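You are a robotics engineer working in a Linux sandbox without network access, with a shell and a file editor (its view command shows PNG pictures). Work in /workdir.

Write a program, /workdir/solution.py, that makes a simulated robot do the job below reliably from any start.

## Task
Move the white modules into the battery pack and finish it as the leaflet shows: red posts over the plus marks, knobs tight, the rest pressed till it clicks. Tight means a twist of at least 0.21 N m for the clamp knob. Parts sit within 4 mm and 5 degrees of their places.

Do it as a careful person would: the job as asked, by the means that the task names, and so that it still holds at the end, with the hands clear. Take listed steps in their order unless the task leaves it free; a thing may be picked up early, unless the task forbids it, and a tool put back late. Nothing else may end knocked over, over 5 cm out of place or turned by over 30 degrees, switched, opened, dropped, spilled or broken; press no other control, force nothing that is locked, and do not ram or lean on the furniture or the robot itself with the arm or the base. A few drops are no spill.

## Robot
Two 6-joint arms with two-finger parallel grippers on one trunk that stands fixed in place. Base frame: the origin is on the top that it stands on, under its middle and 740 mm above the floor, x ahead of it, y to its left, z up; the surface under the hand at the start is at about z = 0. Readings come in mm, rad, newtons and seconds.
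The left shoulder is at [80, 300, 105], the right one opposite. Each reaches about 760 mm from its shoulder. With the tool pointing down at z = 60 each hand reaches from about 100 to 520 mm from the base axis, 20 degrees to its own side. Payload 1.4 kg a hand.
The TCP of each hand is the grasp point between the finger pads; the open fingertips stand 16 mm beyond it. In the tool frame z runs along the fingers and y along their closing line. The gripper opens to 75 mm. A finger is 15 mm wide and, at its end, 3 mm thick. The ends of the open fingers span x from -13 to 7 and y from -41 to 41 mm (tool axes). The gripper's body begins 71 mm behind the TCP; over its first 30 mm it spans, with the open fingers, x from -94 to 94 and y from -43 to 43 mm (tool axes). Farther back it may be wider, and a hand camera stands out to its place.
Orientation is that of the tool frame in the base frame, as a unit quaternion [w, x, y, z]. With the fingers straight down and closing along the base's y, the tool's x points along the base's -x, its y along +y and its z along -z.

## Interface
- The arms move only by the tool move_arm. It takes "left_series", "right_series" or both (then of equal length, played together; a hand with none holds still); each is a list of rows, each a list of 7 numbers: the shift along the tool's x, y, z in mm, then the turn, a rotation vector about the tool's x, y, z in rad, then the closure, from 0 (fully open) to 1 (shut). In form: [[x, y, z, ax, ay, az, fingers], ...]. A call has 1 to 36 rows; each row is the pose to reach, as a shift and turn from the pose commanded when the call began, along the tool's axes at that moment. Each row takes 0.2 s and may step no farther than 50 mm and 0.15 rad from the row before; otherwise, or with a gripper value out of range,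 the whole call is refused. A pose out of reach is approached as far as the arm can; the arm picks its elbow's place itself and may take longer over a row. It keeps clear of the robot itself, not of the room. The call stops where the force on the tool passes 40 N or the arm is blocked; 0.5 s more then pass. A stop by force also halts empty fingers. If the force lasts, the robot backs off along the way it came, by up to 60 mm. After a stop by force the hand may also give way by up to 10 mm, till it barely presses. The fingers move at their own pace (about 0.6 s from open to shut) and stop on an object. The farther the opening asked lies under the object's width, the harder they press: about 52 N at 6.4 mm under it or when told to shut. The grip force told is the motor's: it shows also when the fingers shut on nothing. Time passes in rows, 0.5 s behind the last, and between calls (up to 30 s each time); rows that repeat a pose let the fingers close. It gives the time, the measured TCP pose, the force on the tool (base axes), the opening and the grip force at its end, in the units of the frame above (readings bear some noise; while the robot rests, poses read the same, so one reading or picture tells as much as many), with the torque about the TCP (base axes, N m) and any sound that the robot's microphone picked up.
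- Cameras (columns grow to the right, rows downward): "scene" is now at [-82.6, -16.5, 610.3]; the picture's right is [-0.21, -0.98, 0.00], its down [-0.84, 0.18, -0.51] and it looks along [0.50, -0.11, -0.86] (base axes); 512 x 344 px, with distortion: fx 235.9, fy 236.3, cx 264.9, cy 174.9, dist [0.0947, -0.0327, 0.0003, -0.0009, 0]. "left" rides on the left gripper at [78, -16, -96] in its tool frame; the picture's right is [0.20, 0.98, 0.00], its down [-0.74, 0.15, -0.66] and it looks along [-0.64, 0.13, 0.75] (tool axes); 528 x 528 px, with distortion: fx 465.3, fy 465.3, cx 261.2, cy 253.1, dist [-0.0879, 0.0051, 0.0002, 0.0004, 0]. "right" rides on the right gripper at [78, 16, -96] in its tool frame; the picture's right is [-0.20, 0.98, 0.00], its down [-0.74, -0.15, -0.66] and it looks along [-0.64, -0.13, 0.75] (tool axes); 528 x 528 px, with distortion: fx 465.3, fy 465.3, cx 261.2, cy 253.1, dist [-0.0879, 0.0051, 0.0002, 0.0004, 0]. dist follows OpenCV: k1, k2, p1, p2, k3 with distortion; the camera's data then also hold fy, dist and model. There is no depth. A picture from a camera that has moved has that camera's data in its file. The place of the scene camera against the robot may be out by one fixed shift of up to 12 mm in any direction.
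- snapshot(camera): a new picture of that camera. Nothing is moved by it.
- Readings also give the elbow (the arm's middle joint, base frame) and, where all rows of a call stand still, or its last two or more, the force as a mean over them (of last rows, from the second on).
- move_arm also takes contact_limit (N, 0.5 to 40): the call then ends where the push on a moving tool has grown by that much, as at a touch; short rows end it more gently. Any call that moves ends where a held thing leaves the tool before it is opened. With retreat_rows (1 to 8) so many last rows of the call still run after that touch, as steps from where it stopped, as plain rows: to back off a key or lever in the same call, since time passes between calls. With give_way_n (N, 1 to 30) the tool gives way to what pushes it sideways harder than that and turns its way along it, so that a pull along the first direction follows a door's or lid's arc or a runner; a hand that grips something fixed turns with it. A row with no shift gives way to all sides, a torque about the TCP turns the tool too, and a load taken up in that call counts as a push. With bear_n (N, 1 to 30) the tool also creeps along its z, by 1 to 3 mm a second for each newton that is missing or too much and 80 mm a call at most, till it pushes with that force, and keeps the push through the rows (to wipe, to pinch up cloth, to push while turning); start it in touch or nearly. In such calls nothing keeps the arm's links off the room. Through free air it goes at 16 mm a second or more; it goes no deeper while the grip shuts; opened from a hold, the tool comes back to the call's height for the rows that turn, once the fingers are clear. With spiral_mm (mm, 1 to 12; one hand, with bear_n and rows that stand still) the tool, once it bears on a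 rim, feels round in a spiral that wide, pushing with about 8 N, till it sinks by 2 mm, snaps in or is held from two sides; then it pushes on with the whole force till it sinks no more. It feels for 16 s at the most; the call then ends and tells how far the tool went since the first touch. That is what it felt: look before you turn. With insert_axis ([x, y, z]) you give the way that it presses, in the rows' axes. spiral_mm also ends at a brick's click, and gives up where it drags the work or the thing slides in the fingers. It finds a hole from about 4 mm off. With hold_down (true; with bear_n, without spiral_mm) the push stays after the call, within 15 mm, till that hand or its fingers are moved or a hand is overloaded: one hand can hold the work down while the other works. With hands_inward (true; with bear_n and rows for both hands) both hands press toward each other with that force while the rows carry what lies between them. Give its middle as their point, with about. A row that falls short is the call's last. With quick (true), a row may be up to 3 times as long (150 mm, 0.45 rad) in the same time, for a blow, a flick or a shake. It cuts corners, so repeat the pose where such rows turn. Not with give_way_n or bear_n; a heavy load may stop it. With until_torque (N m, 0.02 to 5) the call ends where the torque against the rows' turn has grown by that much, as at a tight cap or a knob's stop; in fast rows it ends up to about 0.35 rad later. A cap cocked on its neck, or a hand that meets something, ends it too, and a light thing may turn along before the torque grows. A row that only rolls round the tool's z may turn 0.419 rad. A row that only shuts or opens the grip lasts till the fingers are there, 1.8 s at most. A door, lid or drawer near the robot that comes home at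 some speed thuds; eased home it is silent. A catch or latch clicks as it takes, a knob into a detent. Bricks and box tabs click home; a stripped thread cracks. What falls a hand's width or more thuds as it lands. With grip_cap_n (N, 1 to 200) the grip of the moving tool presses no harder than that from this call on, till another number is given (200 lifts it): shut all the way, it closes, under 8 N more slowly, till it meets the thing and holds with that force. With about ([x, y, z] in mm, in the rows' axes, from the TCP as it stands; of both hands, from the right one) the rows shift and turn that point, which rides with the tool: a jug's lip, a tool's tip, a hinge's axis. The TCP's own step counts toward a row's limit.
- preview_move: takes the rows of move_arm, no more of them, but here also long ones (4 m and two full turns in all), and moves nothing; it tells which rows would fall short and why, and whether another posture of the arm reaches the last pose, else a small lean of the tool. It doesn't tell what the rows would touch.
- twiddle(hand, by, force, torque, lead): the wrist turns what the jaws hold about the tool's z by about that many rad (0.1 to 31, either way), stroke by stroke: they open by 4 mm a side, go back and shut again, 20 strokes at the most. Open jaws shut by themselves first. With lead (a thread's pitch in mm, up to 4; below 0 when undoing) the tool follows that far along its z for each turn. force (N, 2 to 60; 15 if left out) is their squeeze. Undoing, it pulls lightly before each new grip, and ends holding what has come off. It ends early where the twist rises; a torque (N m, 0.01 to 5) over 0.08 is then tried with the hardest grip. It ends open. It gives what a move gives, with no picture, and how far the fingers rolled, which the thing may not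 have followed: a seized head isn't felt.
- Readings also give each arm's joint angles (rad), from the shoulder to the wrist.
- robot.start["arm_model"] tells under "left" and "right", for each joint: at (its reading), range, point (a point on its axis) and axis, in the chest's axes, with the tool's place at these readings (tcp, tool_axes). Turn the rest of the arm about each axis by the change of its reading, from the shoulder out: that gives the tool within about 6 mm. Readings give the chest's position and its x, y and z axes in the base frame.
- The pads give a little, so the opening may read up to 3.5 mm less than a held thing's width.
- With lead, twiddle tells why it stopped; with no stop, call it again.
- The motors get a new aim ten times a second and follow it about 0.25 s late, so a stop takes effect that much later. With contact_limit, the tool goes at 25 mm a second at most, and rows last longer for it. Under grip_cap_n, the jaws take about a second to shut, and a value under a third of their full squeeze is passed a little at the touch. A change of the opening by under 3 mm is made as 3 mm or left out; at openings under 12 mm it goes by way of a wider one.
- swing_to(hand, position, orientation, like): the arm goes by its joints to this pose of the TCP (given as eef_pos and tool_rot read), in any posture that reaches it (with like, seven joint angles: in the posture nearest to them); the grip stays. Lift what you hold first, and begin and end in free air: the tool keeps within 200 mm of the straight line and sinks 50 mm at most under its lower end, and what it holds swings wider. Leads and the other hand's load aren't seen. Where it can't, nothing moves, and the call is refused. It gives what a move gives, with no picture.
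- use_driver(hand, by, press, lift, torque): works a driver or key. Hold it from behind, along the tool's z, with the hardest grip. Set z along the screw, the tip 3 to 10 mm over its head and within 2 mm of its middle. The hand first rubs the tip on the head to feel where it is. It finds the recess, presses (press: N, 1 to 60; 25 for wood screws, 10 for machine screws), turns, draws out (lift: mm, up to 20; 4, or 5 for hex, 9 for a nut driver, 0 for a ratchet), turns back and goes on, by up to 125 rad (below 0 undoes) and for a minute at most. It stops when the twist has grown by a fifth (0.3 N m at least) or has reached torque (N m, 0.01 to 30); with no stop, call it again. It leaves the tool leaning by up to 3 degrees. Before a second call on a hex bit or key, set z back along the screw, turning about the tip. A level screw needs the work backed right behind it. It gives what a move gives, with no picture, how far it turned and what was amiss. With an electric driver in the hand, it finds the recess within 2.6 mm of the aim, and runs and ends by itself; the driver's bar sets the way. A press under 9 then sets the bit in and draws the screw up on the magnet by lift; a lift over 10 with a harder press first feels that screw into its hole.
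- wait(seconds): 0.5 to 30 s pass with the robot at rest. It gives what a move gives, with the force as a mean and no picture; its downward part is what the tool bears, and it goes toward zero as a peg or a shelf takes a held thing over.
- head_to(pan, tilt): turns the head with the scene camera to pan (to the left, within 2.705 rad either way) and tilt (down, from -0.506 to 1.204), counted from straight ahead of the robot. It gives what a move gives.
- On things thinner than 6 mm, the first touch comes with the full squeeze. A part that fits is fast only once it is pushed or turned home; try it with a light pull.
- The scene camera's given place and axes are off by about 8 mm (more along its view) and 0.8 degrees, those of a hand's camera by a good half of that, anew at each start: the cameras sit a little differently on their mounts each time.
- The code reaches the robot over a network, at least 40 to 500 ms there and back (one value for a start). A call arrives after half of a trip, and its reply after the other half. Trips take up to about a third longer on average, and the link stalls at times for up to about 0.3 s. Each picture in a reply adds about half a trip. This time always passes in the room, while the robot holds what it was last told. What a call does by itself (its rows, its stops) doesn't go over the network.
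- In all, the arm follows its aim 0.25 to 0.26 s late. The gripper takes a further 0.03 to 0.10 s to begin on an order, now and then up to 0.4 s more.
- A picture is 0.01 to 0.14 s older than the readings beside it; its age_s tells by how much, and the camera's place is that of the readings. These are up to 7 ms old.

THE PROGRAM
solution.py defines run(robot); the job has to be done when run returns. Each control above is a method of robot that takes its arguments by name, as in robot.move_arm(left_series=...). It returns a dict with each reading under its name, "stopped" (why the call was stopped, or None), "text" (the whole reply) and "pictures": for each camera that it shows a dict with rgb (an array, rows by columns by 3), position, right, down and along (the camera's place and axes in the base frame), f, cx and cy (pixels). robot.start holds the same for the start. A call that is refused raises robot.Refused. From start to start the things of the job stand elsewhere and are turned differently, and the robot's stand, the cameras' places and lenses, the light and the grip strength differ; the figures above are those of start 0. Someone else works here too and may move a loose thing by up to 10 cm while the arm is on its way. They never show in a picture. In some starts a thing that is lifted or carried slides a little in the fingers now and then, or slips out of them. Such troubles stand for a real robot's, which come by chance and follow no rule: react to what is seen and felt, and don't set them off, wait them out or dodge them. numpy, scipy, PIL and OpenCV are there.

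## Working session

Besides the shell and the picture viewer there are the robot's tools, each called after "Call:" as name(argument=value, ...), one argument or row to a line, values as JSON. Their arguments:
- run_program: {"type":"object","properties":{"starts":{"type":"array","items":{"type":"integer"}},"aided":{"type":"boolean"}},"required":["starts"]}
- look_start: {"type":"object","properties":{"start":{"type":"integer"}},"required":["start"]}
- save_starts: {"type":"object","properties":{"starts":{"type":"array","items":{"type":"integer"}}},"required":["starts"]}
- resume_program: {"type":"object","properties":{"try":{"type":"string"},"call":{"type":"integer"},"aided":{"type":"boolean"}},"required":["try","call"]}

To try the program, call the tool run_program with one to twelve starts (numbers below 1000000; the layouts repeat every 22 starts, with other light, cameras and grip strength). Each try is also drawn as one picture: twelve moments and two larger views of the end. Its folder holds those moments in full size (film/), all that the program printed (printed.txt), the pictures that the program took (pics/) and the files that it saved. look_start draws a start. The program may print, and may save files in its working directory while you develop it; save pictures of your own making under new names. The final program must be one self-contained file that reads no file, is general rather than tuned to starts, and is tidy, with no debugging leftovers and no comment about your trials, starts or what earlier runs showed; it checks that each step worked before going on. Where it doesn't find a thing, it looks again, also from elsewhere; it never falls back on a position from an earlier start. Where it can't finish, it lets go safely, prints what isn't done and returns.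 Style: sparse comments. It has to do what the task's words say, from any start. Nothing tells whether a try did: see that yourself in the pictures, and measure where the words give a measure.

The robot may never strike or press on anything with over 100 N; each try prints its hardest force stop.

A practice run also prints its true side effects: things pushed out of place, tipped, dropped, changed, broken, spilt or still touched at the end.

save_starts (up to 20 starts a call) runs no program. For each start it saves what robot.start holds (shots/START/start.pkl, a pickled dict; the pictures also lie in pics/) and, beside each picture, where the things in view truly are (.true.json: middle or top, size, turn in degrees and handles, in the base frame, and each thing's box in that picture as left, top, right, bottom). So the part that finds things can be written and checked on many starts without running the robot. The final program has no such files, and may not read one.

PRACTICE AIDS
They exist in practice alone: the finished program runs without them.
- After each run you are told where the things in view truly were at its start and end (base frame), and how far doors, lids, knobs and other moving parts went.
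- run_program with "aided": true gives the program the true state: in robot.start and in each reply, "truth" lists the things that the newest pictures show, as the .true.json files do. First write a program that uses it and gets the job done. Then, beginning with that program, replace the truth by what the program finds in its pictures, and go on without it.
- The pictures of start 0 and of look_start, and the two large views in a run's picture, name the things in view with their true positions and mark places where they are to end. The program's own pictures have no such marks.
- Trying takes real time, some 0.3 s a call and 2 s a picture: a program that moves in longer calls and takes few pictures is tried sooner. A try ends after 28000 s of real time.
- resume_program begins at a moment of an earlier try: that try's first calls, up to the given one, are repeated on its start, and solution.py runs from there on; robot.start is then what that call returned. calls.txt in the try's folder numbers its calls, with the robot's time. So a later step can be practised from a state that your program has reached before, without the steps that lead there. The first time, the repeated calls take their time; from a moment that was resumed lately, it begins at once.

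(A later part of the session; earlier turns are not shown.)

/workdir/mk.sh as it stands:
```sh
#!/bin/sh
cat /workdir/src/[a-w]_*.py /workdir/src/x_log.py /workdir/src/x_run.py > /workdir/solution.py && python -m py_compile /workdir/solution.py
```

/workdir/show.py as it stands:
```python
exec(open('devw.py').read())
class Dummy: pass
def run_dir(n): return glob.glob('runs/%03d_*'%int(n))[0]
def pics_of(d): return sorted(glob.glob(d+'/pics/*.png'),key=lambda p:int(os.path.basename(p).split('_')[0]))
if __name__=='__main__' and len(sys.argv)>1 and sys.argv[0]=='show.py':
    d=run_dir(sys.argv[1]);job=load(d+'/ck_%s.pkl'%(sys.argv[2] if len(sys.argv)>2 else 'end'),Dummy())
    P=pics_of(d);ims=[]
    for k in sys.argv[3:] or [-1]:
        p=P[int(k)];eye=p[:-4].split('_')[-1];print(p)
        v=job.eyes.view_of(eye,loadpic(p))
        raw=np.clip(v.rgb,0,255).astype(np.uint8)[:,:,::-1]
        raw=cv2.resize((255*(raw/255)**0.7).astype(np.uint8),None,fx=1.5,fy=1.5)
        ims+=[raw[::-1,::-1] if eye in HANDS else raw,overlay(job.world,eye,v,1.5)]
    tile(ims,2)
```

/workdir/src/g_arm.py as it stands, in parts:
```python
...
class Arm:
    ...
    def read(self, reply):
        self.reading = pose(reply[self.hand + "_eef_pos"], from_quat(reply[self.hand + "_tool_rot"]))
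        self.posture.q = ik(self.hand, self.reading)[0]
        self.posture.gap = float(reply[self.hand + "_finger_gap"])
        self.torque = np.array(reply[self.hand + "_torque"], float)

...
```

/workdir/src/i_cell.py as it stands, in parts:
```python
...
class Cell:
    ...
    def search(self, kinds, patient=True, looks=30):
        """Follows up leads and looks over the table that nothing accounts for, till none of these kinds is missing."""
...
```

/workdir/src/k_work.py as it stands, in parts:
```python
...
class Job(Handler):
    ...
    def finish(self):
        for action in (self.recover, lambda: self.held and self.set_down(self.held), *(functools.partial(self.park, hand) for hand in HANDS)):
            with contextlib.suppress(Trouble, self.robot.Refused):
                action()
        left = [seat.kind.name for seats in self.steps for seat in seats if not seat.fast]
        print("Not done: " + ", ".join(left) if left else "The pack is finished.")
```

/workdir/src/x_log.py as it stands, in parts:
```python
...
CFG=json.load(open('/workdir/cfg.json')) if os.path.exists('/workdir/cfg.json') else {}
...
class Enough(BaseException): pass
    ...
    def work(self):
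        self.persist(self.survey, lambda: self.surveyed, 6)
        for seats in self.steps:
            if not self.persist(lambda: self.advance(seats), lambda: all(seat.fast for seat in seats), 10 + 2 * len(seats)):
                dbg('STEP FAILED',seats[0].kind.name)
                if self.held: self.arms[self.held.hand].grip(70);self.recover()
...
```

```bash
cd /workdir; cat src/g_arm.py; cat src/c_models.py
```

```text
# Driving an arm: its joints are soft and stick, so each is led by what it is expected to trail.

STIFFNESS = np.array([80.0, 80.0, 80.0, 10.0, 10.0, 10.0])
LEAD = np.array([0.0, 0.0, 0.0, 0.6, 0.6, 0.5])
AIM_NOISE = spread(0.55, 0.115)
FULL_GAP = 75.0


class Trouble(Exception):
    pass


class NoWay(Trouble):
    pass


class Slip(Trouble):
    pass


class Missing(Trouble):
    pass


class Lag:
    """Learns how far each joint rests short of its command, by its load and the way it moved last."""

    def __init__(self):
        self.x = np.zeros((6, 6))
        self.x[:, 2] = np.array([0.45, 0.9, 1.1, 1.35, 1.05, 0.75]) * DEG
        self.x[1:3, 3] = 0.02 * DEG
        sd = np.column_stack([np.full(6, 0.25), 3 / STIFFNESS, [0.15, 0.35, 0.35, 0.35, 0.3, 0.25], 3 / STIFFNESS,
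                              np.full(6, 0.1), np.full(6, 0.08)]) * DEG
        self.local = sd[:, 4:]
        self.P = np.array([np.diag(row ** 2) for row in sd])
        self.at = np.zeros(6)

    @staticmethod
    def terms(weight, way):
        return np.column_stack([np.ones(6), weight, way, way * np.abs(weight), np.ones(6), way])

    def expected(self, weight, way):
        return np.sum(self.x * self.terms(weight, way), axis=1)

    def learn(self, q, weight, way, lag, noise):
        keep, self.at = math.exp(-np.abs(q - self.at).max() / 0.6 - 0.02), q
        fade = np.array([1, 1, 1, 1, keep, keep])
        self.x *= fade
        self.P *= np.outer(fade, fade)
        self.P[:, [4, 5], [4, 5]] += self.local ** 2 * (1 - keep ** 2)
        for j in np.flatnonzero(way):
            h = self.terms(weight, way)[j]
            gain, miss = self.P[j] @ h, lag[j] - h @ self.x[j]
            variance = h @ gain + noise[j]
            variance *= max(1.0, abs(miss) / (2 * math.sqrt(variance)))
            self.x[j] += gain * miss / variance
            self.P[j] -= np.outer(gain, gain) / variance


def eased(count):
    t = np.arange(1, count + 1) / count
    return t * t * (3 - 2 * t)


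def ways_along(path):
    """The way in which each joint is to be led in each row of a path, and how far it goes after its last turn."""
    way, extreme, turn, ways = np.zeros(6), path[0], path[0], []
    for q in list(path[2:]) + [path[-1]]:
        moved = q - extreme
        turning = (np.abs(moved) > 0.06 * DEG) & (np.sign(moved) != way)
        way, turn = np.where(turning, np.sign(moved), way), np.where(turning, extreme, turn)
        extreme = np.where(moved * way > 0, q, extreme)
        ways.append(way)
    return np.array(ways), np.where(turn == path[0], np.inf, np.abs(extreme - turn))


class Arm:
    def __init__(self, robot, world, hand):
        self.robot, self.world, self.hand = robot, world, hand
        self.posture, self.lag = world.arms[hand], Lag()
        self.closure, self.push, self.push_at = 0.0, 0.0, np.zeros(3)
        self.sounds, self.other, self.adrift = [], None, False
        self.read(robot.start)
        self.command = self.reading

    def read(self, reply):
        self.reading = pose(reply[self.hand + "_eef_pos"], from_quat(reply[self.hand + "_tool_rot"]))
        self.posture.q = ik(self.hand, self.reading)[0]
        self.posture.gap = float(reply[self.hand + "_finger_gap"])
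        self.torque = np.array(reply[self.hand + "_torque"], float)

    def call(self, name, **arguments):
        reply = getattr(self.robot, name)(**arguments)
        self.read(reply)
        self.other.read(reply)
        if reply.get("heard"):
            self.sounds.append(str(reply["heard"]))
        for arm in (self, self.other) if reply.get("stopped") else ():
            arm.command, arm.adrift = arm.reading, True
        return reply

    def heard(self, *words):
        return any(word in sound for sound in self.sounds for word in words)

    @property
    def tool(self):
        return self.world.tool(self.hand)

    def anchor(self):
        """Makes the commanded pose a known one; a stop of either arm leaves it unknown."""
        self.push, self.posture.push = 0.0, np.zeros(6)
        T = fk(self.hand, self.led(self.posture.q, np.zeros(6), 0.0)[0])
        self.adrift = True
        with contextlib.suppress(self.robot.Refused):
            if not self.call("swing_to", hand=self.hand, position=T[:3, 3].tolist(), orientation=to_quat(T[:3, :3]),
                             like=joints_as_read(self.hand, self.posture.q))["stopped"]:
                self.command, self.adrift = T, False

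    def led(self, q, way, push):
        """The command under which the joints rest at q, pushing down with that force."""
        frames = chain(self.hand, q)
        own, weight = own_weight(frames), self.posture.weight(frames)
        exerted = torque_of(frames, apply(frames[-1], self.push_at), np.array([0, 0, -push]))
        return q + self.lag.expected(weight, way) + (exerted + own - weight) / STIFFNESS, weight, exerted

    def send(self, commands, **limits):
        """Gives True where one of the limits has ended the move."""
        poses = [self.command]
        for target in commands:
            T = fk(self.hand, within_limits(target, 0.005))
            parts = int(max(np.linalg.norm(T[:3, 3] - poses[-1][:3, 3]) / 46, angle_between(T, poses[-1]) / 0.135)) + 1
            poses += [blend(poses[-1], T, k / parts) for k in range(1, parts + 1)]
        for first in range(1, len(poses), 36):
            steps = [inv(self.command) @ T for T in poses[first:first + 36]]
            rows = [[*D[:3, 3].tolist(), *rotvec(D[:3, :3]).tolist(), self.closure] for D in steps]
            reply = self.call("move_arm", **{self.hand + "_series": rows}, **limits)
            short = any("out of reach" in key for key in reply)
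            if reply["stopped"] or short:
                self.command = self.reading
                self.anchor()
            else:
                self.command = poses[first:first + 36][-1]
            if reply["stopped"] and limits:
                return True
            if reply["stopped"]:
                raise (Slip if "left the tool" in reply["stopped"] else Trouble)(reply["stopped"].split(";")[0])
            if any("leant on" in key for key in reply):
                raise Trouble(f"the {self.hand} arm touches something")
            if short and first + 36 < len(poses):
                raise Trouble(f"the {self.hand} arm falls short")
        return False

    def follow(self, path, push=0.0, touching=False, **limits):
        """Takes the joints through a path of readings, while the downward push goes over to that force."""
        if self.adrift and not self.push:
            self.anchor()
        count = max(len(path), math.ceil(abs(push - self.push) / 4))
        path = np.array([self.posture.q] + list(path) + [path[-1]] * (count - len(path) + 2))
        pushes = self.push + (push - self.push) * np.minimum(np.arange(1, len(path)) / count, 1)
        ways, run = ways_along(path)
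        commands = [self.led(q, way, force)[0] + LEAD * step
                    for q, way, force, step in zip(path[1:], ways, pushes, np.diff(path, axis=0))]
        resting, weight, exerted = self.led(path[-1], np.zeros(6), push)
        touching = touching or push or self.push
        self.push, self.posture.push = push, exerted
        if self.send(commands + ([] if push else [resting]), **limits):
            return True
        self.posture.way = np.where(ways[-1] != 0, ways[-1], self.posture.way)
        if not touching:
            if np.linalg.norm(fk(self.hand, path[-1])[:3, 3] - self.reading[:3, 3]) > 22:
                self.relax()
                raise Trouble(f"the {self.hand} arm is held up")
            LAGS.append((self.hand, self.posture.held and (self.posture.held.kind.name, apply(self.posture.held.T, self.posture.held.shape.middle)), path[-1], self.posture.q, ways[-1], run, self.led(path[-1], ways[-1], 0)[0], len(path))) #dbg
            inverse = np.linalg.pinv(jacobian(chain(self.hand, path[-1])))
            lag = self.lag.expected(weight, ways[-1]) + path[-1] - self.posture.q
            self.lag.learn(path[-1], weight, ways[-1] * (run > 0.5 * DEG), lag, inverse ** 2 @ AIM_NOISE ** 2 + (0.05 * DEG) ** 2)
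        return False

    def joints_for(self, T):
        return self.world.joints_for(self.hand, T, self.posture.way)

    def line(self, A, B, step=20.0):
        count = math.ceil(1.5 * max(np.linalg.norm(B[:3, 3] - A[:3, 3]) / step, angle_between(A, B) / 0.08))
        return [self.joints_for(blend(A, B, s)) for s in eased(max(count, 3))]

    def move(self, T, step=20.0, **how):
        return self.follow(self.line(self.tool, T, step), **how)

    def miss(self, T, points):
        """How far points that ride with the tool are from their places at pose T; height counts for less."""
        return float(np.linalg.norm((apply(self.tool, points) - apply(T, points)) * (1, 1, 0.5), axis=1).max())

    def settle(self, T, points, within, tries=5):
        for attempt in range(tries):
            if self.miss(T, points) < within * (1 + 0.15 * attempt):
                break
            self.move(T, 10)
        return self.miss(T, points)

    def relax(self):
        self.follow([self.posture.q], touching=True)

    def holds(self, width):
        return self.closure == 1 and -5 < self.posture.gap - width < 4.5

    def grip(self, gap):
        self.closure = float(np.clip(1 - gap / FULL_GAP, 0, 1))
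        self.call("move_arm", **{self.hand + "_series": [[0.0] * 6 + [self.closure]]})


# The robot. A finger, in the tool's frame: height, least and greatest x, inner and outer face.

FINGER = ((16.0, -5.7, 6.0, 0.0, 2.9), (-11.4, -30.3, 6.2, 0.85, 7.7), (-52.0, -53.5, 6.3, 2.0, 24.5),
          (-71.0, -94.0, 8.0, 2.0, 25.0))
ARM_BOXES = ([(5, 46, 44, -105, 35)], [(0, 32, 38, -30, 295)], [(-25, 58, 40, -36, 110), (-55, 34, 34, 110, 278)],
             [(0, 38, 38, -30, 105)], [(0, 36, 36, -30, 30)], [(0, 36, 36, 0, 70)], [(0, 98, 66, -125, -66), (-20, 30, 42, -66, 16)])
LINKS, BERTHS = ([Shape([box(x, 0, hx + more, hy + more, z0 - more, z1 + more, "any", edges=False) for x, hx, hy, z0, z1 in boxes])
                  for boxes in ARM_BOXES[:count]] for count, more in ((6, 0), (7, 20)))
TRUNK = Shape([turned(0, 0, ((58, 0), (58, 14)), "any", edges=False), box(0, 0, 36, 36, 0, 40, "any", edges=False),
               Solid([oblong(x - 26, x + 26, -26, 26, z) for x, z in ((0, 0), (-160, 560))], "any", edges=False)] +
              [box(60, y, 40, hy, 0, z, "any", edges=False) for y in (-300, 300) for hy, z in ((104, 5), (40, 60))])
CASING = Shape([box(-45, 0, 57, 54, -110, -65, "any"), box(35, 0, 30, 25, -135, -105, "any"),
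                box(0, 0, 22, 40, -26, 2, "any").moved(pose((78, 0, -96), ry(-0.71)))])

# The room that the robot itself keeps clear: balls about the hand (centre, radius), and rods (ends, radius).
FINGER_BALLS = np.array([(3, 8, 12, 6), (-26, 9, -40, 16)], float)
HAND_BALLS = np.array([(x, s * y, z, r) for x, y, z, r in ((-9, 43, -52, 26), (-70, 42, -60, 28)) for s in (-1, 1)] +
                      [(-44, 0, -95, 38), (-45, 0, -135, 36), (-50, 0, -176, 43), (88, -19, -109, 17), (72, -14, -111, 18)], float)
FIXED_RODS = [((32, 0, 33), (-248, 0, 557), 23), ((0, 0, 0), (-160, 0, 560), 26), ((-14, 0, -39), (1, 0, 29), 51)] + \
    [((64, y - 83, 35), (64, y + 83, 35), 35) for y in (-300, 300)]
SHOULDER_RODS = [((-3, 0, -7), (-3, 0, 37), 46), ((0, 0, 0), (0, 0, UPPER), 31)]
PARKED_RADIUS, WRIST_RADIUS = 60.0, 76.0


def finger_solids(gap):
    solids = []
    for s in (-1, 1):
        rings = [oblong(x0, x1, *sorted((s * (gap / 2 + i), s * (gap / 2 + o))), z) for z, x0, x1, i, o in FINGER]
        solids += [Solid(rings[k:k + 2], "dark", rims=False, ribs=False, edges=k < 2) for k in range(3)]
    return solids


@functools.lru_cache(32)
def fingers_shape(gap):
    return Shape(finger_solids(gap))


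@functools.lru_cache(8)
def gripper_shape(gap):
    return Shape([box(-42, 0, 54, 75, -100, -63, "dark", edges=False)] + finger_solids(gap))


# The parts, upright, with the origin in the middle of the foot.

BAY, POST, STUD, FLOOR = 66.0, 43.0, 160.0, 10.0
BOTH = (-1, 1)


def ramp(x0, x1, y0, y1, z0, z1, bevel, inset, colour):
    rings = [oblong(x0, x1, y0, y1, z0), oblong(x0, x1, y0, y1, z1 - bevel),
             oblong(*(np.array([x0, x1, y0, y1]) + bevel * np.array(inset)), z1)]
    return Solid(rings, colour)


def chassis_solids():
    solids = [box(0, -24, 175.6, 89.5, FLOOR - 0.1, FLOOR, "steel"), box(0, -24, 175, 89, 0, FLOOR - 0.2, "any", edges=False)]
    for s in BOTH:
        solids += [ramp(-146.0, 146.0, 58.5, 65.5, FLOOR, 27.5, 2.0, (0, 0, 1, 0), "dark"),
                   ramp(139.7, 146.8, -58.5, 58.5, FLOOR, 38.0, 2.0, (1, 0, 0, 0), "dark"),
                   turned(STUD, 0, ((6, FLOOR), (6, 67)), "shiny"), turned(STUD, 0, ((3, 67), (3, 83), (2, 84)), "shiny")]
        solids += [ramp(k * BAY - 7.25, k * BAY + 7.25, 48.4, 59.0, FLOOR, 28.0, 2.5, (1, -1, 1, 0), "dark") for k in range(-2, 3)]
        solids += [mark((k - 1.5) * BAY, 36, 11, 2.75, FLOOR, "dark" if k % 2 else "red") for k in range(4)]
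        solids += [mark((k - 1.5) * BAY, 36, 2.75, 11, FLOOR, "red") for k in (0, 2)]
        if s < 0:
            for solid in solids[2:]:
                solid.moved(flat(0, 0, math.pi))
    return solids + socket(-75, -94, 25.55, 9.57, 5, FLOOR, 21.2, "dark") + socket(75, -94, 20.55, 12.55, 5, FLOOR, 21.2, "orange")


def module_solids():
    solids = [Solid([oblong(-25 + i, 25 - i, -58 + i, 58 - i, z, 0.8) for z, i in ((0, 1.5), (5, 0.3))], "dark", False, False),
              pillow(0, 0, 25, 58, 4.5, 57, "white", 1.5)]
    for s, colour in ((1, "red"), (-1, "dark")):
        solids += [mark(0, s * 43.3, 21, 11.2, 57, colour), turned(0, s * POST, ((9, 57), (9, 59.5)), colour, n=12),
                   turned(0, s * POST, ((4, 59.5), (4, 70.3), (2.5, 72)), "copper", n=12, rims=False)]
    return solids


def spacer_solids(ribbed=True):
    ribs = [box(0, k * 11.2, 6.7, 2.46, 0, 55.2, "dark", bulk=k % 2 == 0) for k in range(-4, 5) if ribbed]
    return [box(0, 0, 4.55 if ribbed else 6.7, 47.2, 0, 55.2, "dark"), box(0, 0, 6.7, 11, 55.2, 82.1, "dark", 1.5)] + ribs


def frame_solids():
    return [solid for s in BOTH for solid in (box(0, s * 21, 144, 6, 0, 8, "brass"), box(s * 160, 0, 16, 27, 0, 8, "brass"),
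                                              dot(s * STUD, 0, 4.1, 8, "any"))]


def knob_solids():
    return [turned(0, 0, ((7.5, 0), (7.5, 16)), "any"), turned(0, 0, ((15.1, 16), (15.1, 30)), "sky", n=10), dot(0, 0, 3.45, 30, "any")]


def link_solids():
    return [pillow(0, 0, 44, 9.9, 0, 18, "orange", 1.3)] + \
        [dot(s * BAY / 2, 0, r, z, colour) for s in BOTH for r, z, colour in ((6.1, 18, "dark"), (5.4, 0, "any"))]


def cap_solids(colour):
    return [turned(0, 0, ((10, 0), (10, 19), (8, 21)), colour)]


def monitor_solids():
    return [box(0, 0, 20, 4, 0, 11, "dark"), pillow(0, 0, 28.2, 10.9, 9.3, 49.2, "green", 2.2),
            mark(0, 31.2, 23, 8.2, 10.9, "shiny").moved(pose(R=rx(math.pi / 2)))]


def plug_solids():
    return [box(0, 0, 15, 7, 0, 11, "dark"), pillow(0, 0, 21.05, 12.9, 9.4, 27.4, "orange", 2.2), box(0, 0, 12, 5.7, 27, 41, "orange"),
            pillow(0, 0, 24, 8.4, 39.5, 53.7, "orange", 3.5)]


def stand_solids():
    return [box(0, 0, 84.2, 26, 0, 4, "steel")] + socket(-44, 0, 26.5, 10.5, 5, 4, 16, "steel") + \
        socket(44, 0, 21.6, 13.5, 5, 4, 16, "steel")


def rack_solids():
    return [box(0, 0, 105, 40, 0, 6, "steel")] + [box(k * 44 + s * 9.9, 0, 1.7, 30, 6, 21.6, "shiny") for k in range(-2, 3) for s in BOTH]


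def rest_solids():
    return [box(s * 100, 0, 6, 36, 0, 14, "steel") for s in BOTH] + [box(0, 0, 100, 8, 0, 4, "steel")]


def leaflet_solids():
    return [Solid([oblong(-218, 218, -2, 170, 0), oblong(-218, 218, 105, 170, 280)], "any", edges=False)]


def lying(shape, R):
    """The pose in which a shape, turned by R, rests on the table with its middle over the origin."""
    middle = R @ shape.middle
    return pose((-middle[0], -middle[1], -(shape.corners @ R[2]).min()), R)


class Grasp:
    """A pose of the tool in a part's frame. With a skew, the fingers come at entry and turn the part as they shut."""

    def __init__(self, T, width, cost=0.0, skew=0.0, axis=(0, 0, 1), overlap=25.0):
        self.T, self.width, self.cost = T, width, cost
        pads = pose(apply(T, (0, 0, 10)))
        self.entry = pads @ pose(R=rot(skew * np.array(axis))) @ inv(pads) @ T
        self.span = width / math.cos(skew) + overlap * abs(math.tan(skew))


def pinches(point, across, width, leans, toward=(0, 0, -1), cost=0.0):
    """Grasps that close along across, with the ends of the pads on point, coming in along toward, leant by these degrees."""
    grasps = []
    for y in (unit(across), -unit(across)):
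        for lean in leans:
            z = rot(y * lean * DEG) @ toward
            grasps.append(Grasp(pose(point - 10 * z, np.column_stack([np.cross(y, z), y, z])), width, cost))
    return grasps


def fan(most, step):
    return np.arange(-most, most + step / 2, step)


def all_round(z, width, count, first, leans, y=0.0, cost=0.0):
    turns = (first + np.arange(count) / count) * math.pi
    return [g for a in turns for g in pinches((0, y, z), (math.cos(a), math.sin(a), 0), width, leans, cost=cost)]


X, Y, Z = np.eye(3)


def frame_grasps():
    """Those near the middle, from which the camera sees a hole, cost least."""
    grasps = [g for x in fan(66, 22) for a in fan(32, 8) for g in pinches((x, 0, 7.3 + abs(a) / 12), Y, 54, [a], cost=abs(x) / 45)]
    for grasp in grasps:
        holes = apply(inv(grasp.T), [(s * STUD, 0, 8) for s in BOTH]) - (78, 0, -96)
        grasp.cost += 2.5 * (np.min(holes[:, 0] / holes[:, 2]) < -1.65)
    return grasps


def steep(points, across, width, least, most, toward=(0, 0, -1)):
    leans = np.outer(BOTH, np.arange(least, most + 1, 7)).ravel()
    return [g for point in points for g in pinches(point, across, width, leans, toward, 0.5)]


class Kind:
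    def __init__(self, name, solids, count, colour, anchor, period, rests=((0, 0),), mass=0.0, grasps=(), makeshifts=(),
                 falls=(), rightings=(), handles=(), holes=()):
        """colour, anchor: a patch by which it is spotted; period: of its symmetry about z; rests: its turns about x and y;
        makeshifts, handles: grasps that only serve to carry it or to draw it to a better place;
        falls, rightings: its rests and grasps once it has fallen over; holes: where along x its foot takes a post."""
        self.name, self.shape, self.count, self.mass = name, Shape(solids), count, mass
        self.colour, self.anchor, self.period, self.holes = colour, np.array(anchor, float), period * DEG, holes
        self.rests, self.falls = ([lying(self.shape, rx(a * DEG) @ ry(b * DEG)) for a, b in group] for group in (rests, falls))
        self.grasps, self.makeshifts, self.rightings, self.handles = (
            [g for g in group if gap_between(fingers_shape(round(g.width) + 2), g.T, self.shape, np.eye(4), 1) > -0.4]
            for group in (grasps, makeshifts, rightings, handles))

    def has_fallen(self, T):
        return all(T[2, :3] @ rest[2, :3] < 0.95 for rest in self.rests)


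CHASSIS = Kind("chassis", chassis_solids(), 1, "orange", (75, -94, 20), 360)
MODULE = Kind("module", module_solids(), 4, "red", (0, 43, 57), 360, mass=0.42, grasps=pinches((0, 0, 41), X, 50, fan(50, 10)),
              makeshifts=[g for y in fan(40, 20) for g in pinches((0, y, 43), X, 50, fan(60, 10), cost=abs(y) / 30)],
              handles=[g for s in BOTH for g in all_round(68.5, 8, 12, 0, (-56, -48, -40, 40, 48, 56), s * POST, 3.0)],
              falls=((0, 90), (0, -90), (90, 0), (-90, 0)),
              rightings=[g for s in BOTH for y in fan(16, 16) for g in steep([(-10 * s, y, 28.5)], Z, 57, 0, 56, s * X)] +
              steep([(0, y, 40) for y in fan(25, 25)], X, 50, 42, 70))
SPACER = Kind("cooling spacer", spacer_solids(), 5, "dark", (0, 0, 50), 180, mass=0.04,
              grasps=pinches((0, 0, 70), X, 13.4, fan(40, 10)), makeshifts=steep([(0, 0, 70)], X, 13.4, 50, 60),
              falls=((0, 90),), rightings=steep([(3 * s, 0, 70) for s in BOTH], Y, 22, 34, 104))
FRAME = Kind("clamp frame", frame_solids(), 1, "brass", (0, 0, 8), 180, mass=0.15, grasps=frame_grasps())
KNOB = Kind("clamp knob", knob_solids(), 2, "sky", (0, 0, 26), 36, mass=0.02, grasps=all_round(26, 28.7, 5, 0.1, fan(36, 12)),
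            makeshifts=all_round(25, 28.7, 5, 0.1, (-54, -45, 45, 54)),
            falls=((0, 90), (0, 65), (0, 180)), rightings=steep([(0, 0, 23)], Y, 28.7, 41, 174))
LINK = Kind("busbar link", link_solids(), 3, "orange", (0, 0, 14), 180, mass=0.04, grasps=pinches((0, 0, 15), Y, 19.8, fan(40, 10)),
            makeshifts=[g for x in fan(32, 16) for g in pinches((x, 0, 14), Y, 19.8, fan(60, 10), cost=abs(x) / 40)],
            falls=((90, 0), (0, 90), (180, 0)), holes=(-BAY / 2, BAY / 2),
            rightings=[g for s in BOTH for g in steep([(0, -2 * s, 9)], Z, 18, 0, 56, s * Y)] +
            steep([(0, 0, 13)], Y, 19.8, 45, 60) + steep([(0, 0, 5)], Y, 19.8, 0, 56, Z))
CAP_GRASPS = dict(mass=0.01, grasps=all_round(16, 20, 6, 0, fan(36, 12)), makeshifts=all_round(15, 20, 6, 0, (-52, -44, 44, 52)),
                  falls=((0, 90), (0, 180)), holes=(0,),
                  rightings=steep([(2 * s, 0, 14) for s in BOTH], Y, 20, 41, 104) + steep([(0, 0, 7)], Y, 20, 111, 180))
RED_CAP = Kind("red cap", cap_solids("red"), 1, "red", (0, 0, 14), 1, **CAP_GRASPS)
BLACK_CAP = Kind("black cap", cap_solids("dark"), 1, "dark", (0, 0, 12), 1, **CAP_GRASPS)
MONITOR = Kind("cell monitor", monitor_solids(), 1, "green", (0, 0, 30), 360, ((-90, 0), (90, 0), (0, 0)), mass=0.04,
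               grasps=pinches((0, 0, 32), X, 56.4, fan(120, 6)) +
               [g for x in fan(16, 16) for g in pinches((x, 0, 41), Y, 21.8, fan(48, 8), cost=abs(x) / 12)],
               makeshifts=[g for s in BOTH for z in (20, 41) for g in pinches((0, -4 * s, z), X, 56.4, fan(60, 10), s * Y, 0.5)] +
               [g for s in BOTH for x in fan(12, 12) for g in pinches((x, -s, 24.6), Z, 49.2, fan(60, 10), s * Y, 1.0)],
               falls=((0, 90), (0, -90), (0, 180)),
               rightings=steep([(0, 0, 33)], Y, 21.8, 34, 174) + steep([(0, 0, 32)], X, 56.4, 126, 160))
PLUG = Kind("service plug", plug_solids(), 1, "orange", (0, 0, 30), 180, ((-100, 0), (0, 0)), mass=0.04,
            grasps=pinches((0, 0, 20), X, 42.1, fan(120, 6)) + pinches((0, 0, 46.5), X, 47.5, fan(120, 6), cost=1.5) +
            pinches((0, 0, 46.5), Y, 16.8, fan(50, 10)) +
            [g for s in BOTH for y, z, width, cost in ((6, 22, 42.1, 0.3), (3.5, 46.5, 47.5, 1.0))
             for g in pinches((0, -y * s, z), X, width, fan(12, 2), rx(56 * DEG * s) @ -Z, cost)],
            makeshifts=[g for s in BOTH for g in pinches((0, -2 * s, 26.8), Z, 53.7, fan(60, 10), s * Y, 1.0) +
                        pinches((0, -3 * s, 19), X, 42.1, fan(70, 7), s * Y, 0.5)],
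            falls=((0, 85), (0, 180)),
            rightings=steep([(0, 0, 21)], Y, 25.8, 34, 174) + steep([(0, 0, 20)], X, 42.1, 126, 160))
STAND = Kind("plug stand", stand_solids(), 1, "steel", (0, 0, 4), 360)
RACK = Kind("spacer rack", rack_solids(), 1, "steel", (0, 0, 6), 180)
SLOTS = [pose((k * 44, 0, 6)) for k in range(-2, 3)]
FULL_RACK = Kind("full rack", rack_solids() + [s.moved(T) for T in SLOTS for s in spacer_solids(False)], 1, "dark", (0, 0, 45), 180)
REST = Kind("frame rest", rest_solids(), 1, "steel", (0, 0, 6), 180)
LEAFLET = Kind("leaflet", leaflet_solids(), 1, "white", (0, 0, 0), 360)
KINDS = (CHASSIS, FRAME, MODULE, LINK, PLUG, MONITOR, STAND, KNOB, RED_CAP, FULL_RACK, RACK, SPACER, REST, BLACK_CAP, LEAFLET)
```

```bash
cd /workdir; cp -r src src_v38; cat > src/z_final.py <<'EOF'


def run(robot):
    job = Job(robot)
    try:
        job.work()
    except Exception as error:
        print("Stopped:", error)
    job.finish()
EOF
cat > mkfinal.py <<'EOF'
import glob,re,py_compile
text=''.join(open(f).read() for f in sorted(glob.glob('/workdir/src/[a-w]_*.py'))+['/workdir/src/z_final.py'])
lines=[l for l in text.split('\n') if not l.rstrip().endswith('#dbg')]
out='\n'.join(lines)
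open('/workdir/final.py','w').write(out)
py_compile.compile('/workdir/final.py',doraise=True)
print(len(lines),'lines; leftovers:',[l for l in lines if re.search(r'dbg|CFG|LAGS|SPENT|last_merit|open\(|pickle',l)])
EOF
python mkfinal.py; python -m pyflakes final.py 2>&1 | head; awk 'length>140' final.py | wc -l; sed -n 60,220p src/a_base.py
```

```text
2802 lines; leftovers: []
python3.13: No module named pyflakes
12


def yaw_of(T):
    return math.atan2(T[1, 0] - T[0, 1], T[0, 0] + T[1, 1])


def wrap(a, period=2 * math.pi):
    return (a + period / 2) % period - period / 2


def unit(v):
    v = np.asarray(v, float)
    return v / (np.linalg.norm(v) + 1e-12)


def angle_between(A, B):
    return math.acos(min(1.0, max(-1.0, (np.trace(A[:3, :3].T @ B[:3, :3]) - 1) / 2)))


def blend(A, B, s):
    return pose(A[:3, 3] + s * (B[:3, 3] - A[:3, 3]), A[:3, :3] @ rot(s * rotvec(A[:3, :3].T @ B[:3, :3])))


def cross_matrix(v):
    return np.array([[0, -v[2], v[1]], [v[2], 0, -v[0]], [-v[1], v[0], 0]])


def nudged(T, d):
    """T shifted by d[:3] and turned about its own origin by d[3:], both in the outer frame's axes."""
    return pose(T[:3, 3] + d[:3], rot(d[3:]) @ T[:3, :3])


def difference(A, B):
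    return np.concatenate([A[:3, 3] - B[:3, 3], rotvec(A[:3, :3] @ B[:3, :3].T)])


def lever(r):
    """Carries a shift and turn over to a point r farther on."""
    M = np.eye(6)
    M[:3, 3:] = -cross_matrix(r)
    return M


def both_turned(R):
    return np.kron(np.eye(2), R[:3, :3])


def spread(shift, turn):
    return np.concatenate([np.broadcast_to(shift, 3), np.broadcast_to(turn, 3) * DEG])


def from_quat(q):
    return Rotation.from_quat([q[1], q[2], q[3], q[0]]).as_matrix()


def to_quat(R):
    x, y, z, w = Rotation.from_matrix(R).as_quat()
    return [float(w), float(x), float(y), float(z)]


# Arm kinematics. Joints: pan, shoulder, elbow, wrist pitch, wrist yaw, roll; signs as for the right arm.

UPPER, FORE, FORE_BEND, WRIST = 264.0, math.hypot(245, 60), math.atan2(60, 245), 74.0
TOOL = np.array([44.0, 0.0, 166.3])
JOINTS = ((2, (0, 0, 105)), (1, (20, 0, 0)), (1, (0, 0, UPPER)), (1, (-60, 0, 245)), (0, (0, 0, WRIST)), (2, (0, 0, 0)))
Q_LOW = np.array([-2.58, -1.535, 0.035, -1.535, -1.535, -2.059])
Q_HIGH = np.array([2.58, 2.059, 3.054, 1.535, 1.535, 2.059])
LEAST_ELBOW = 0.435
LINK_MASSES = ((1, (0, 0, 132), 1.47), (2, (-54, 0, 121), 0.98), (3, (-40, 0, 55), 0.47), (4, (0, 0, 35), 0.4),
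               (5, (5, 0, 85), 0.65))


def arm_foot(hand):
    return np.array([60.0, 300.0 * SIDE[hand], 0.0])


def joints_of(hand, read):
    s = -SIDE[hand]
    return np.array([s * read[0], read[1], read[3], read[4], s * (read[5] - math.pi / 2), s * read[6]])


def joints_as_read(hand, q):
    s = -SIDE[hand]
    return [float(v) for v in (s * q[0], q[1], 0, q[2], q[3], s * q[4] + math.pi / 2, s * q[5])]


def chain(hand, q):
    """The frames of the six joints and of the tool, for one posture or many."""
    frames, T, c, s = [], pose(arm_foot(hand)), np.cos(q), np.sin(q)
    for k, (axis, origin) in enumerate(JOINTS):
        i, j = (axis + 1) % 3, (axis + 2) % 3
        step = np.zeros(c.shape[:-1] + (4, 4)) + pose(origin)
        step[..., i, i] = step[..., j, j] = c[..., k]
        step[..., j, i], step[..., i, j] = s[..., k], -s[..., k]
        T = T @ step
        frames.append(T)
    return frames + [T @ pose(TOOL)]


def fk(hand, q):
    return chain(hand, q)[-1]


def jacobian(frames):
    axes = np.array([F[:3, axis] for F, (axis, _) in zip(frames, JOINTS)])
    return np.hstack([np.cross(axes, frames[-1][:3, 3] - np.array([F[:3, 3] for F in frames[:6]])), axes]).T


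def torque_of(frames, point, force):
    """The joint torques (N m) of a force on the tool."""
    return jacobian(frames).T @ np.concatenate([force, np.cross(point - frames[-1][:3, 3], force)]) / 1000


def own_weight(frames):
    J, torque = jacobian(frames), np.zeros(6)
    for k, centre, mass in LINK_MASSES:
        r, f = apply(frames[k], centre) - frames[-1][:3, 3], -9.81e-3 * mass
        torque[:k + 1] += f * (J[2] + r[1] * J[3] - r[0] * J[4])[:k + 1]
    return torque


def ik(hand, T, offset=0.0):
    """Joint angles, less an offset, for tool poses, and how far (rad) they stay inside the arm's limits."""
    R = T[..., :3, :3]
    x, y, z = np.moveaxis(T[..., :3, 3] - R @ TOOL - arm_foot(hand), -1, 0)
    pan = np.arctan2(y, x)
    c, s = np.cos(pan)[..., None], np.sin(pan)[..., None]
    ahead, aside = c * R[..., 0, :] + s * R[..., 1, :], c * R[..., 1, :] - s * R[..., 0, :]
    pitch = np.arctan2(ahead[..., 2], R[..., 2, 2]) % (2 * math.pi)
    r, h = np.hypot(x, y) - 20 - WRIST * np.sin(pitch), z - 105 - WRIST * np.cos(pitch)
    span = (r * r + h * h - UPPER ** 2 - FORE ** 2) / (2 * UPPER * FORE)
    bend = np.arccos(np.clip(span, -1, 1))
    shoulder = np.arctan2(r, h) - np.arctan2(FORE * np.sin(bend), UPPER + FORE * np.cos(bend))
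    elbow = bend + FORE_BEND
    q = np.stack([pan, shoulder, elbow, pitch - shoulder - elbow, -np.arcsin(np.clip(aside[..., 2], -1, 1)),
                  np.arctan2(aside[..., 0], aside[..., 1])], -1) - offset
    stretch = 0.5 * (bend - 0.3) - np.maximum(span - 1, 0)
    return q, np.minimum(np.minimum(q - Q_LOW, Q_HIGH - q).min(-1), stretch)


def within_limits(q, spare=0.0):
    return np.clip(q, np.where(np.arange(6) == 2, LEAST_ELBOW, Q_LOW) + spare, Q_HIGH - spare)


def reach(hand, T):
    """Joint angles for a tool pose; where it is out of reach, the tool leans so that its fingers still get there."""
    q, weights = ik(hand, T)[0], np.repeat([1.0, 50.0], 3)
    for _ in range(0 if np.array_equal(q, within_limits(q, 0.02)) else 8):
        free, q = np.ones(6, bool), within_limits(q, 0.02)
        frames = chain(hand, q)
        for _ in range(3):
            J = weights[:, None] * jacobian(frames) * free
            step = np.linalg.solve(J.T @ J + 100 * np.eye(6), J.T @ (weights * difference(T, frames[-1])))
            free &= np.abs(within_limits(q + 1e-3 * step, 0.02) - q) > 5e-4 * np.abs(step)
        q = q + np.clip(step, -0.15, 0.15)
    return within_limits(q, 0.02)


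def down(yaw, lean=0.0):
    """Tool axes for fingers pointing down, the camera behind them looking toward yaw, the tips leaning that way."""
    return rz(yaw) @ ry(math.pi - lean)
```

```bash
cd /workdir; cat t46.py; echo; cat sim.py; echo; cat t47.py
```

```text
import sys;A=sys.argv[1:];sys.argv=['x']
exec(open('sim.py').read())
def HOOK(job,t,free):
    P=job.planner;W=job.world;obs=P.obstacles(without=t);T0=job.seat_pose(free[0]);print(T0[:3,3],yaw_of(T0)/DEG);rows=[]
    G=[(x,z,a,s,g,'Y') for x in (-25,-20,20,25) for z in (30,36,41,45) for a in fan(66,4) for s,g in enumerate(pinches((x,0,z),Y,21.8,[a]))]+[(0,z,a,s,g,'X') for z in (32,42) for a in fan(66,6) for s,g in enumerate(pinches((0,0,z),X,56.4,[a]))]
    for h in HANDS:
        for x,z,a,s,g,ax in G:
            T=T0@g.T;q,m=W.rough_joints(h,T);gap=g.width+7
            if m>0.0:
                b=berth(h,q[None],gap)[0];fr=W.links(h,q)
                r=[P.room_for(sh,at,obs,30)-e for sh,at,e in P.hand_parts(T,gap,None)]+[min(P.room_for(sh,at,obs,38)-8 for sh,at in list(zip(LINKS,fr))[2:]),P.lowest(T,gap,None)]
                rows.append((min(b-3,*r),h,ax,x,z,a,s,round(float(m),2),round(float(P.margin(h,shifted(T,(0,0,25)))),2),'berth %.0f'%b,np.array(r).round(0),(q/DEG).round()))
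    for r in sorted(rows,key=lambda r:-r[0])[:12]: print('%.1f'%r[0],*r[1:])
    raise SystemExit
for d in DIRS:
    if d.split('start')[-1] in A: simulate(load(first_ck(d),Dummy()))

import sys
ARGS=sys.argv[1:];sys.argv=['x']
exec(open('show.py').read())
def first_ck(d): return min((p for p in glob.glob(d+'/ck_*.pkl') if "end" not in p and not p.endswith("ck_0.pkl")),key=lambda p:int(p.split('_')[-1][:-4]))
HOOK=lambda *a:None
def simulate(job,verbose=False):
    W=job.world;out=[]
    for h in HANDS: W.arms[h].q=PARKED*(SIDE[h],1,1,1,1,1)
    job.steps=leaflet_steps()
    for seats in job.steps:
        kind=seats[0].kind;line=[]
        while True:
            free=[s for s in seats if not s.thing]
            loose=[t for t in W.all(kind) if t.loose]
            if not free or not loose: break
            routes=[(job.route(t,free),t) for t in loose];ok=[(r,t) for r,t in routes if r]
            if not ok and len(line)<8 and (dr:=job.planner.drag(loose[0])):
                line.append('drag%d/%d'%(angle_between(dr[1].T,dr[1].entry)/DEG,np.linalg.norm(dr[2])));loose[0].T=shifted(loose[0].T,dr[2]);continue
            if not ok:
                for _,t in routes:
                    HOOK(job,t,free)
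                    line.append('NONE(%d,%d,%d)'%(*t.T[:2,3],yaw_of(t.T)/DEG));s=free.pop();s.thing=t;t.T=job.seat_pose(s);t.loose=False
                break
            r,t=min(ok,key=lambda o:o[0][0]);txt='%.0f'%r[0]
            for leg in range(6):
                if r is None: txt+='LOST';r=(0,0,0,Stop(lambda:job.seat_pose(free[0]),seat=free[0]))
                else: txt+=('' if r[2] in kind.grasps else '*')+r[1][0].upper()+('%d'%(math.acos(-(t.T@r[2].T)[2,2])/DEG) if verbose else '')
                t.T=r[3].pose()
                if r[3].seat: r[3].seat.thing=t;t.loose=False;break
                txt+='s' if r[3].base else '(%d,%d)'%tuple(t.T[:2,3]) if verbose else 'u' if r[3].cost else 't'
                r=job.route(t,free)
            else: txt+='LOOP';free[0].thing=t;t.T=job.seat_pose(free[0]);t.loose=False
            line.append(txt)
        out.append(kind.name.split()[-1][:4]+' '+' '.join(line))
    return ' | '.join(out)
DIRS=sorted(glob.glob('runs/026_*'))+['runs/025_start3','runs/025_start6','runs/025_start10']
if __name__=='__main__' and ARGS:
    part=ARGS[0]
    for k,d in enumerate(DIRS):
        if (part in '01' and k%2==int(part)) or d.split('start')[-1] in ARGS and len(part)>0 and part not in '01':
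            job=load(first_ck(d),Dummy());t0=time.time()
            print(d.split('start')[-1],'missing',[k.name for k in job.eyes.missing()],simulate(job,'v' in ARGS),'%.0fs'%(time.time()-t0),flush=True)

import sys;A=sys.argv[1:];sys.argv=['x']
exec(open('sim.py').read())
d=[d for d in DIRS if d.endswith('start41')][0]
for dx,dy,a in eval(A[0]):
    job=load(first_ck(d),Dummy());c=job.chassis;c.T=shifted(c.T@flat(0,0,a*DEG),(dx,dy,0))
    print(dx,dy,a,'room %.0f'%job.planner.room_for(c.shape,c.T,job.planner.obstacles(without=c),40),simulate(job,True).split("cap")[-1],flush=True)
```

```bash
cd /workdir; ./mk.sh; cat cfg.json; ls runs | tail -20
```

```text
{}
034_start52
034_start53
035_start45
035_start57
035_start59
035_start62
035_start68
035_start80
036_start101
036_start103
036_start89
036_start93
036_start94
036_start98
037_start10
037_start26
037_start30
037_start38
038_start19
x027_start39
```

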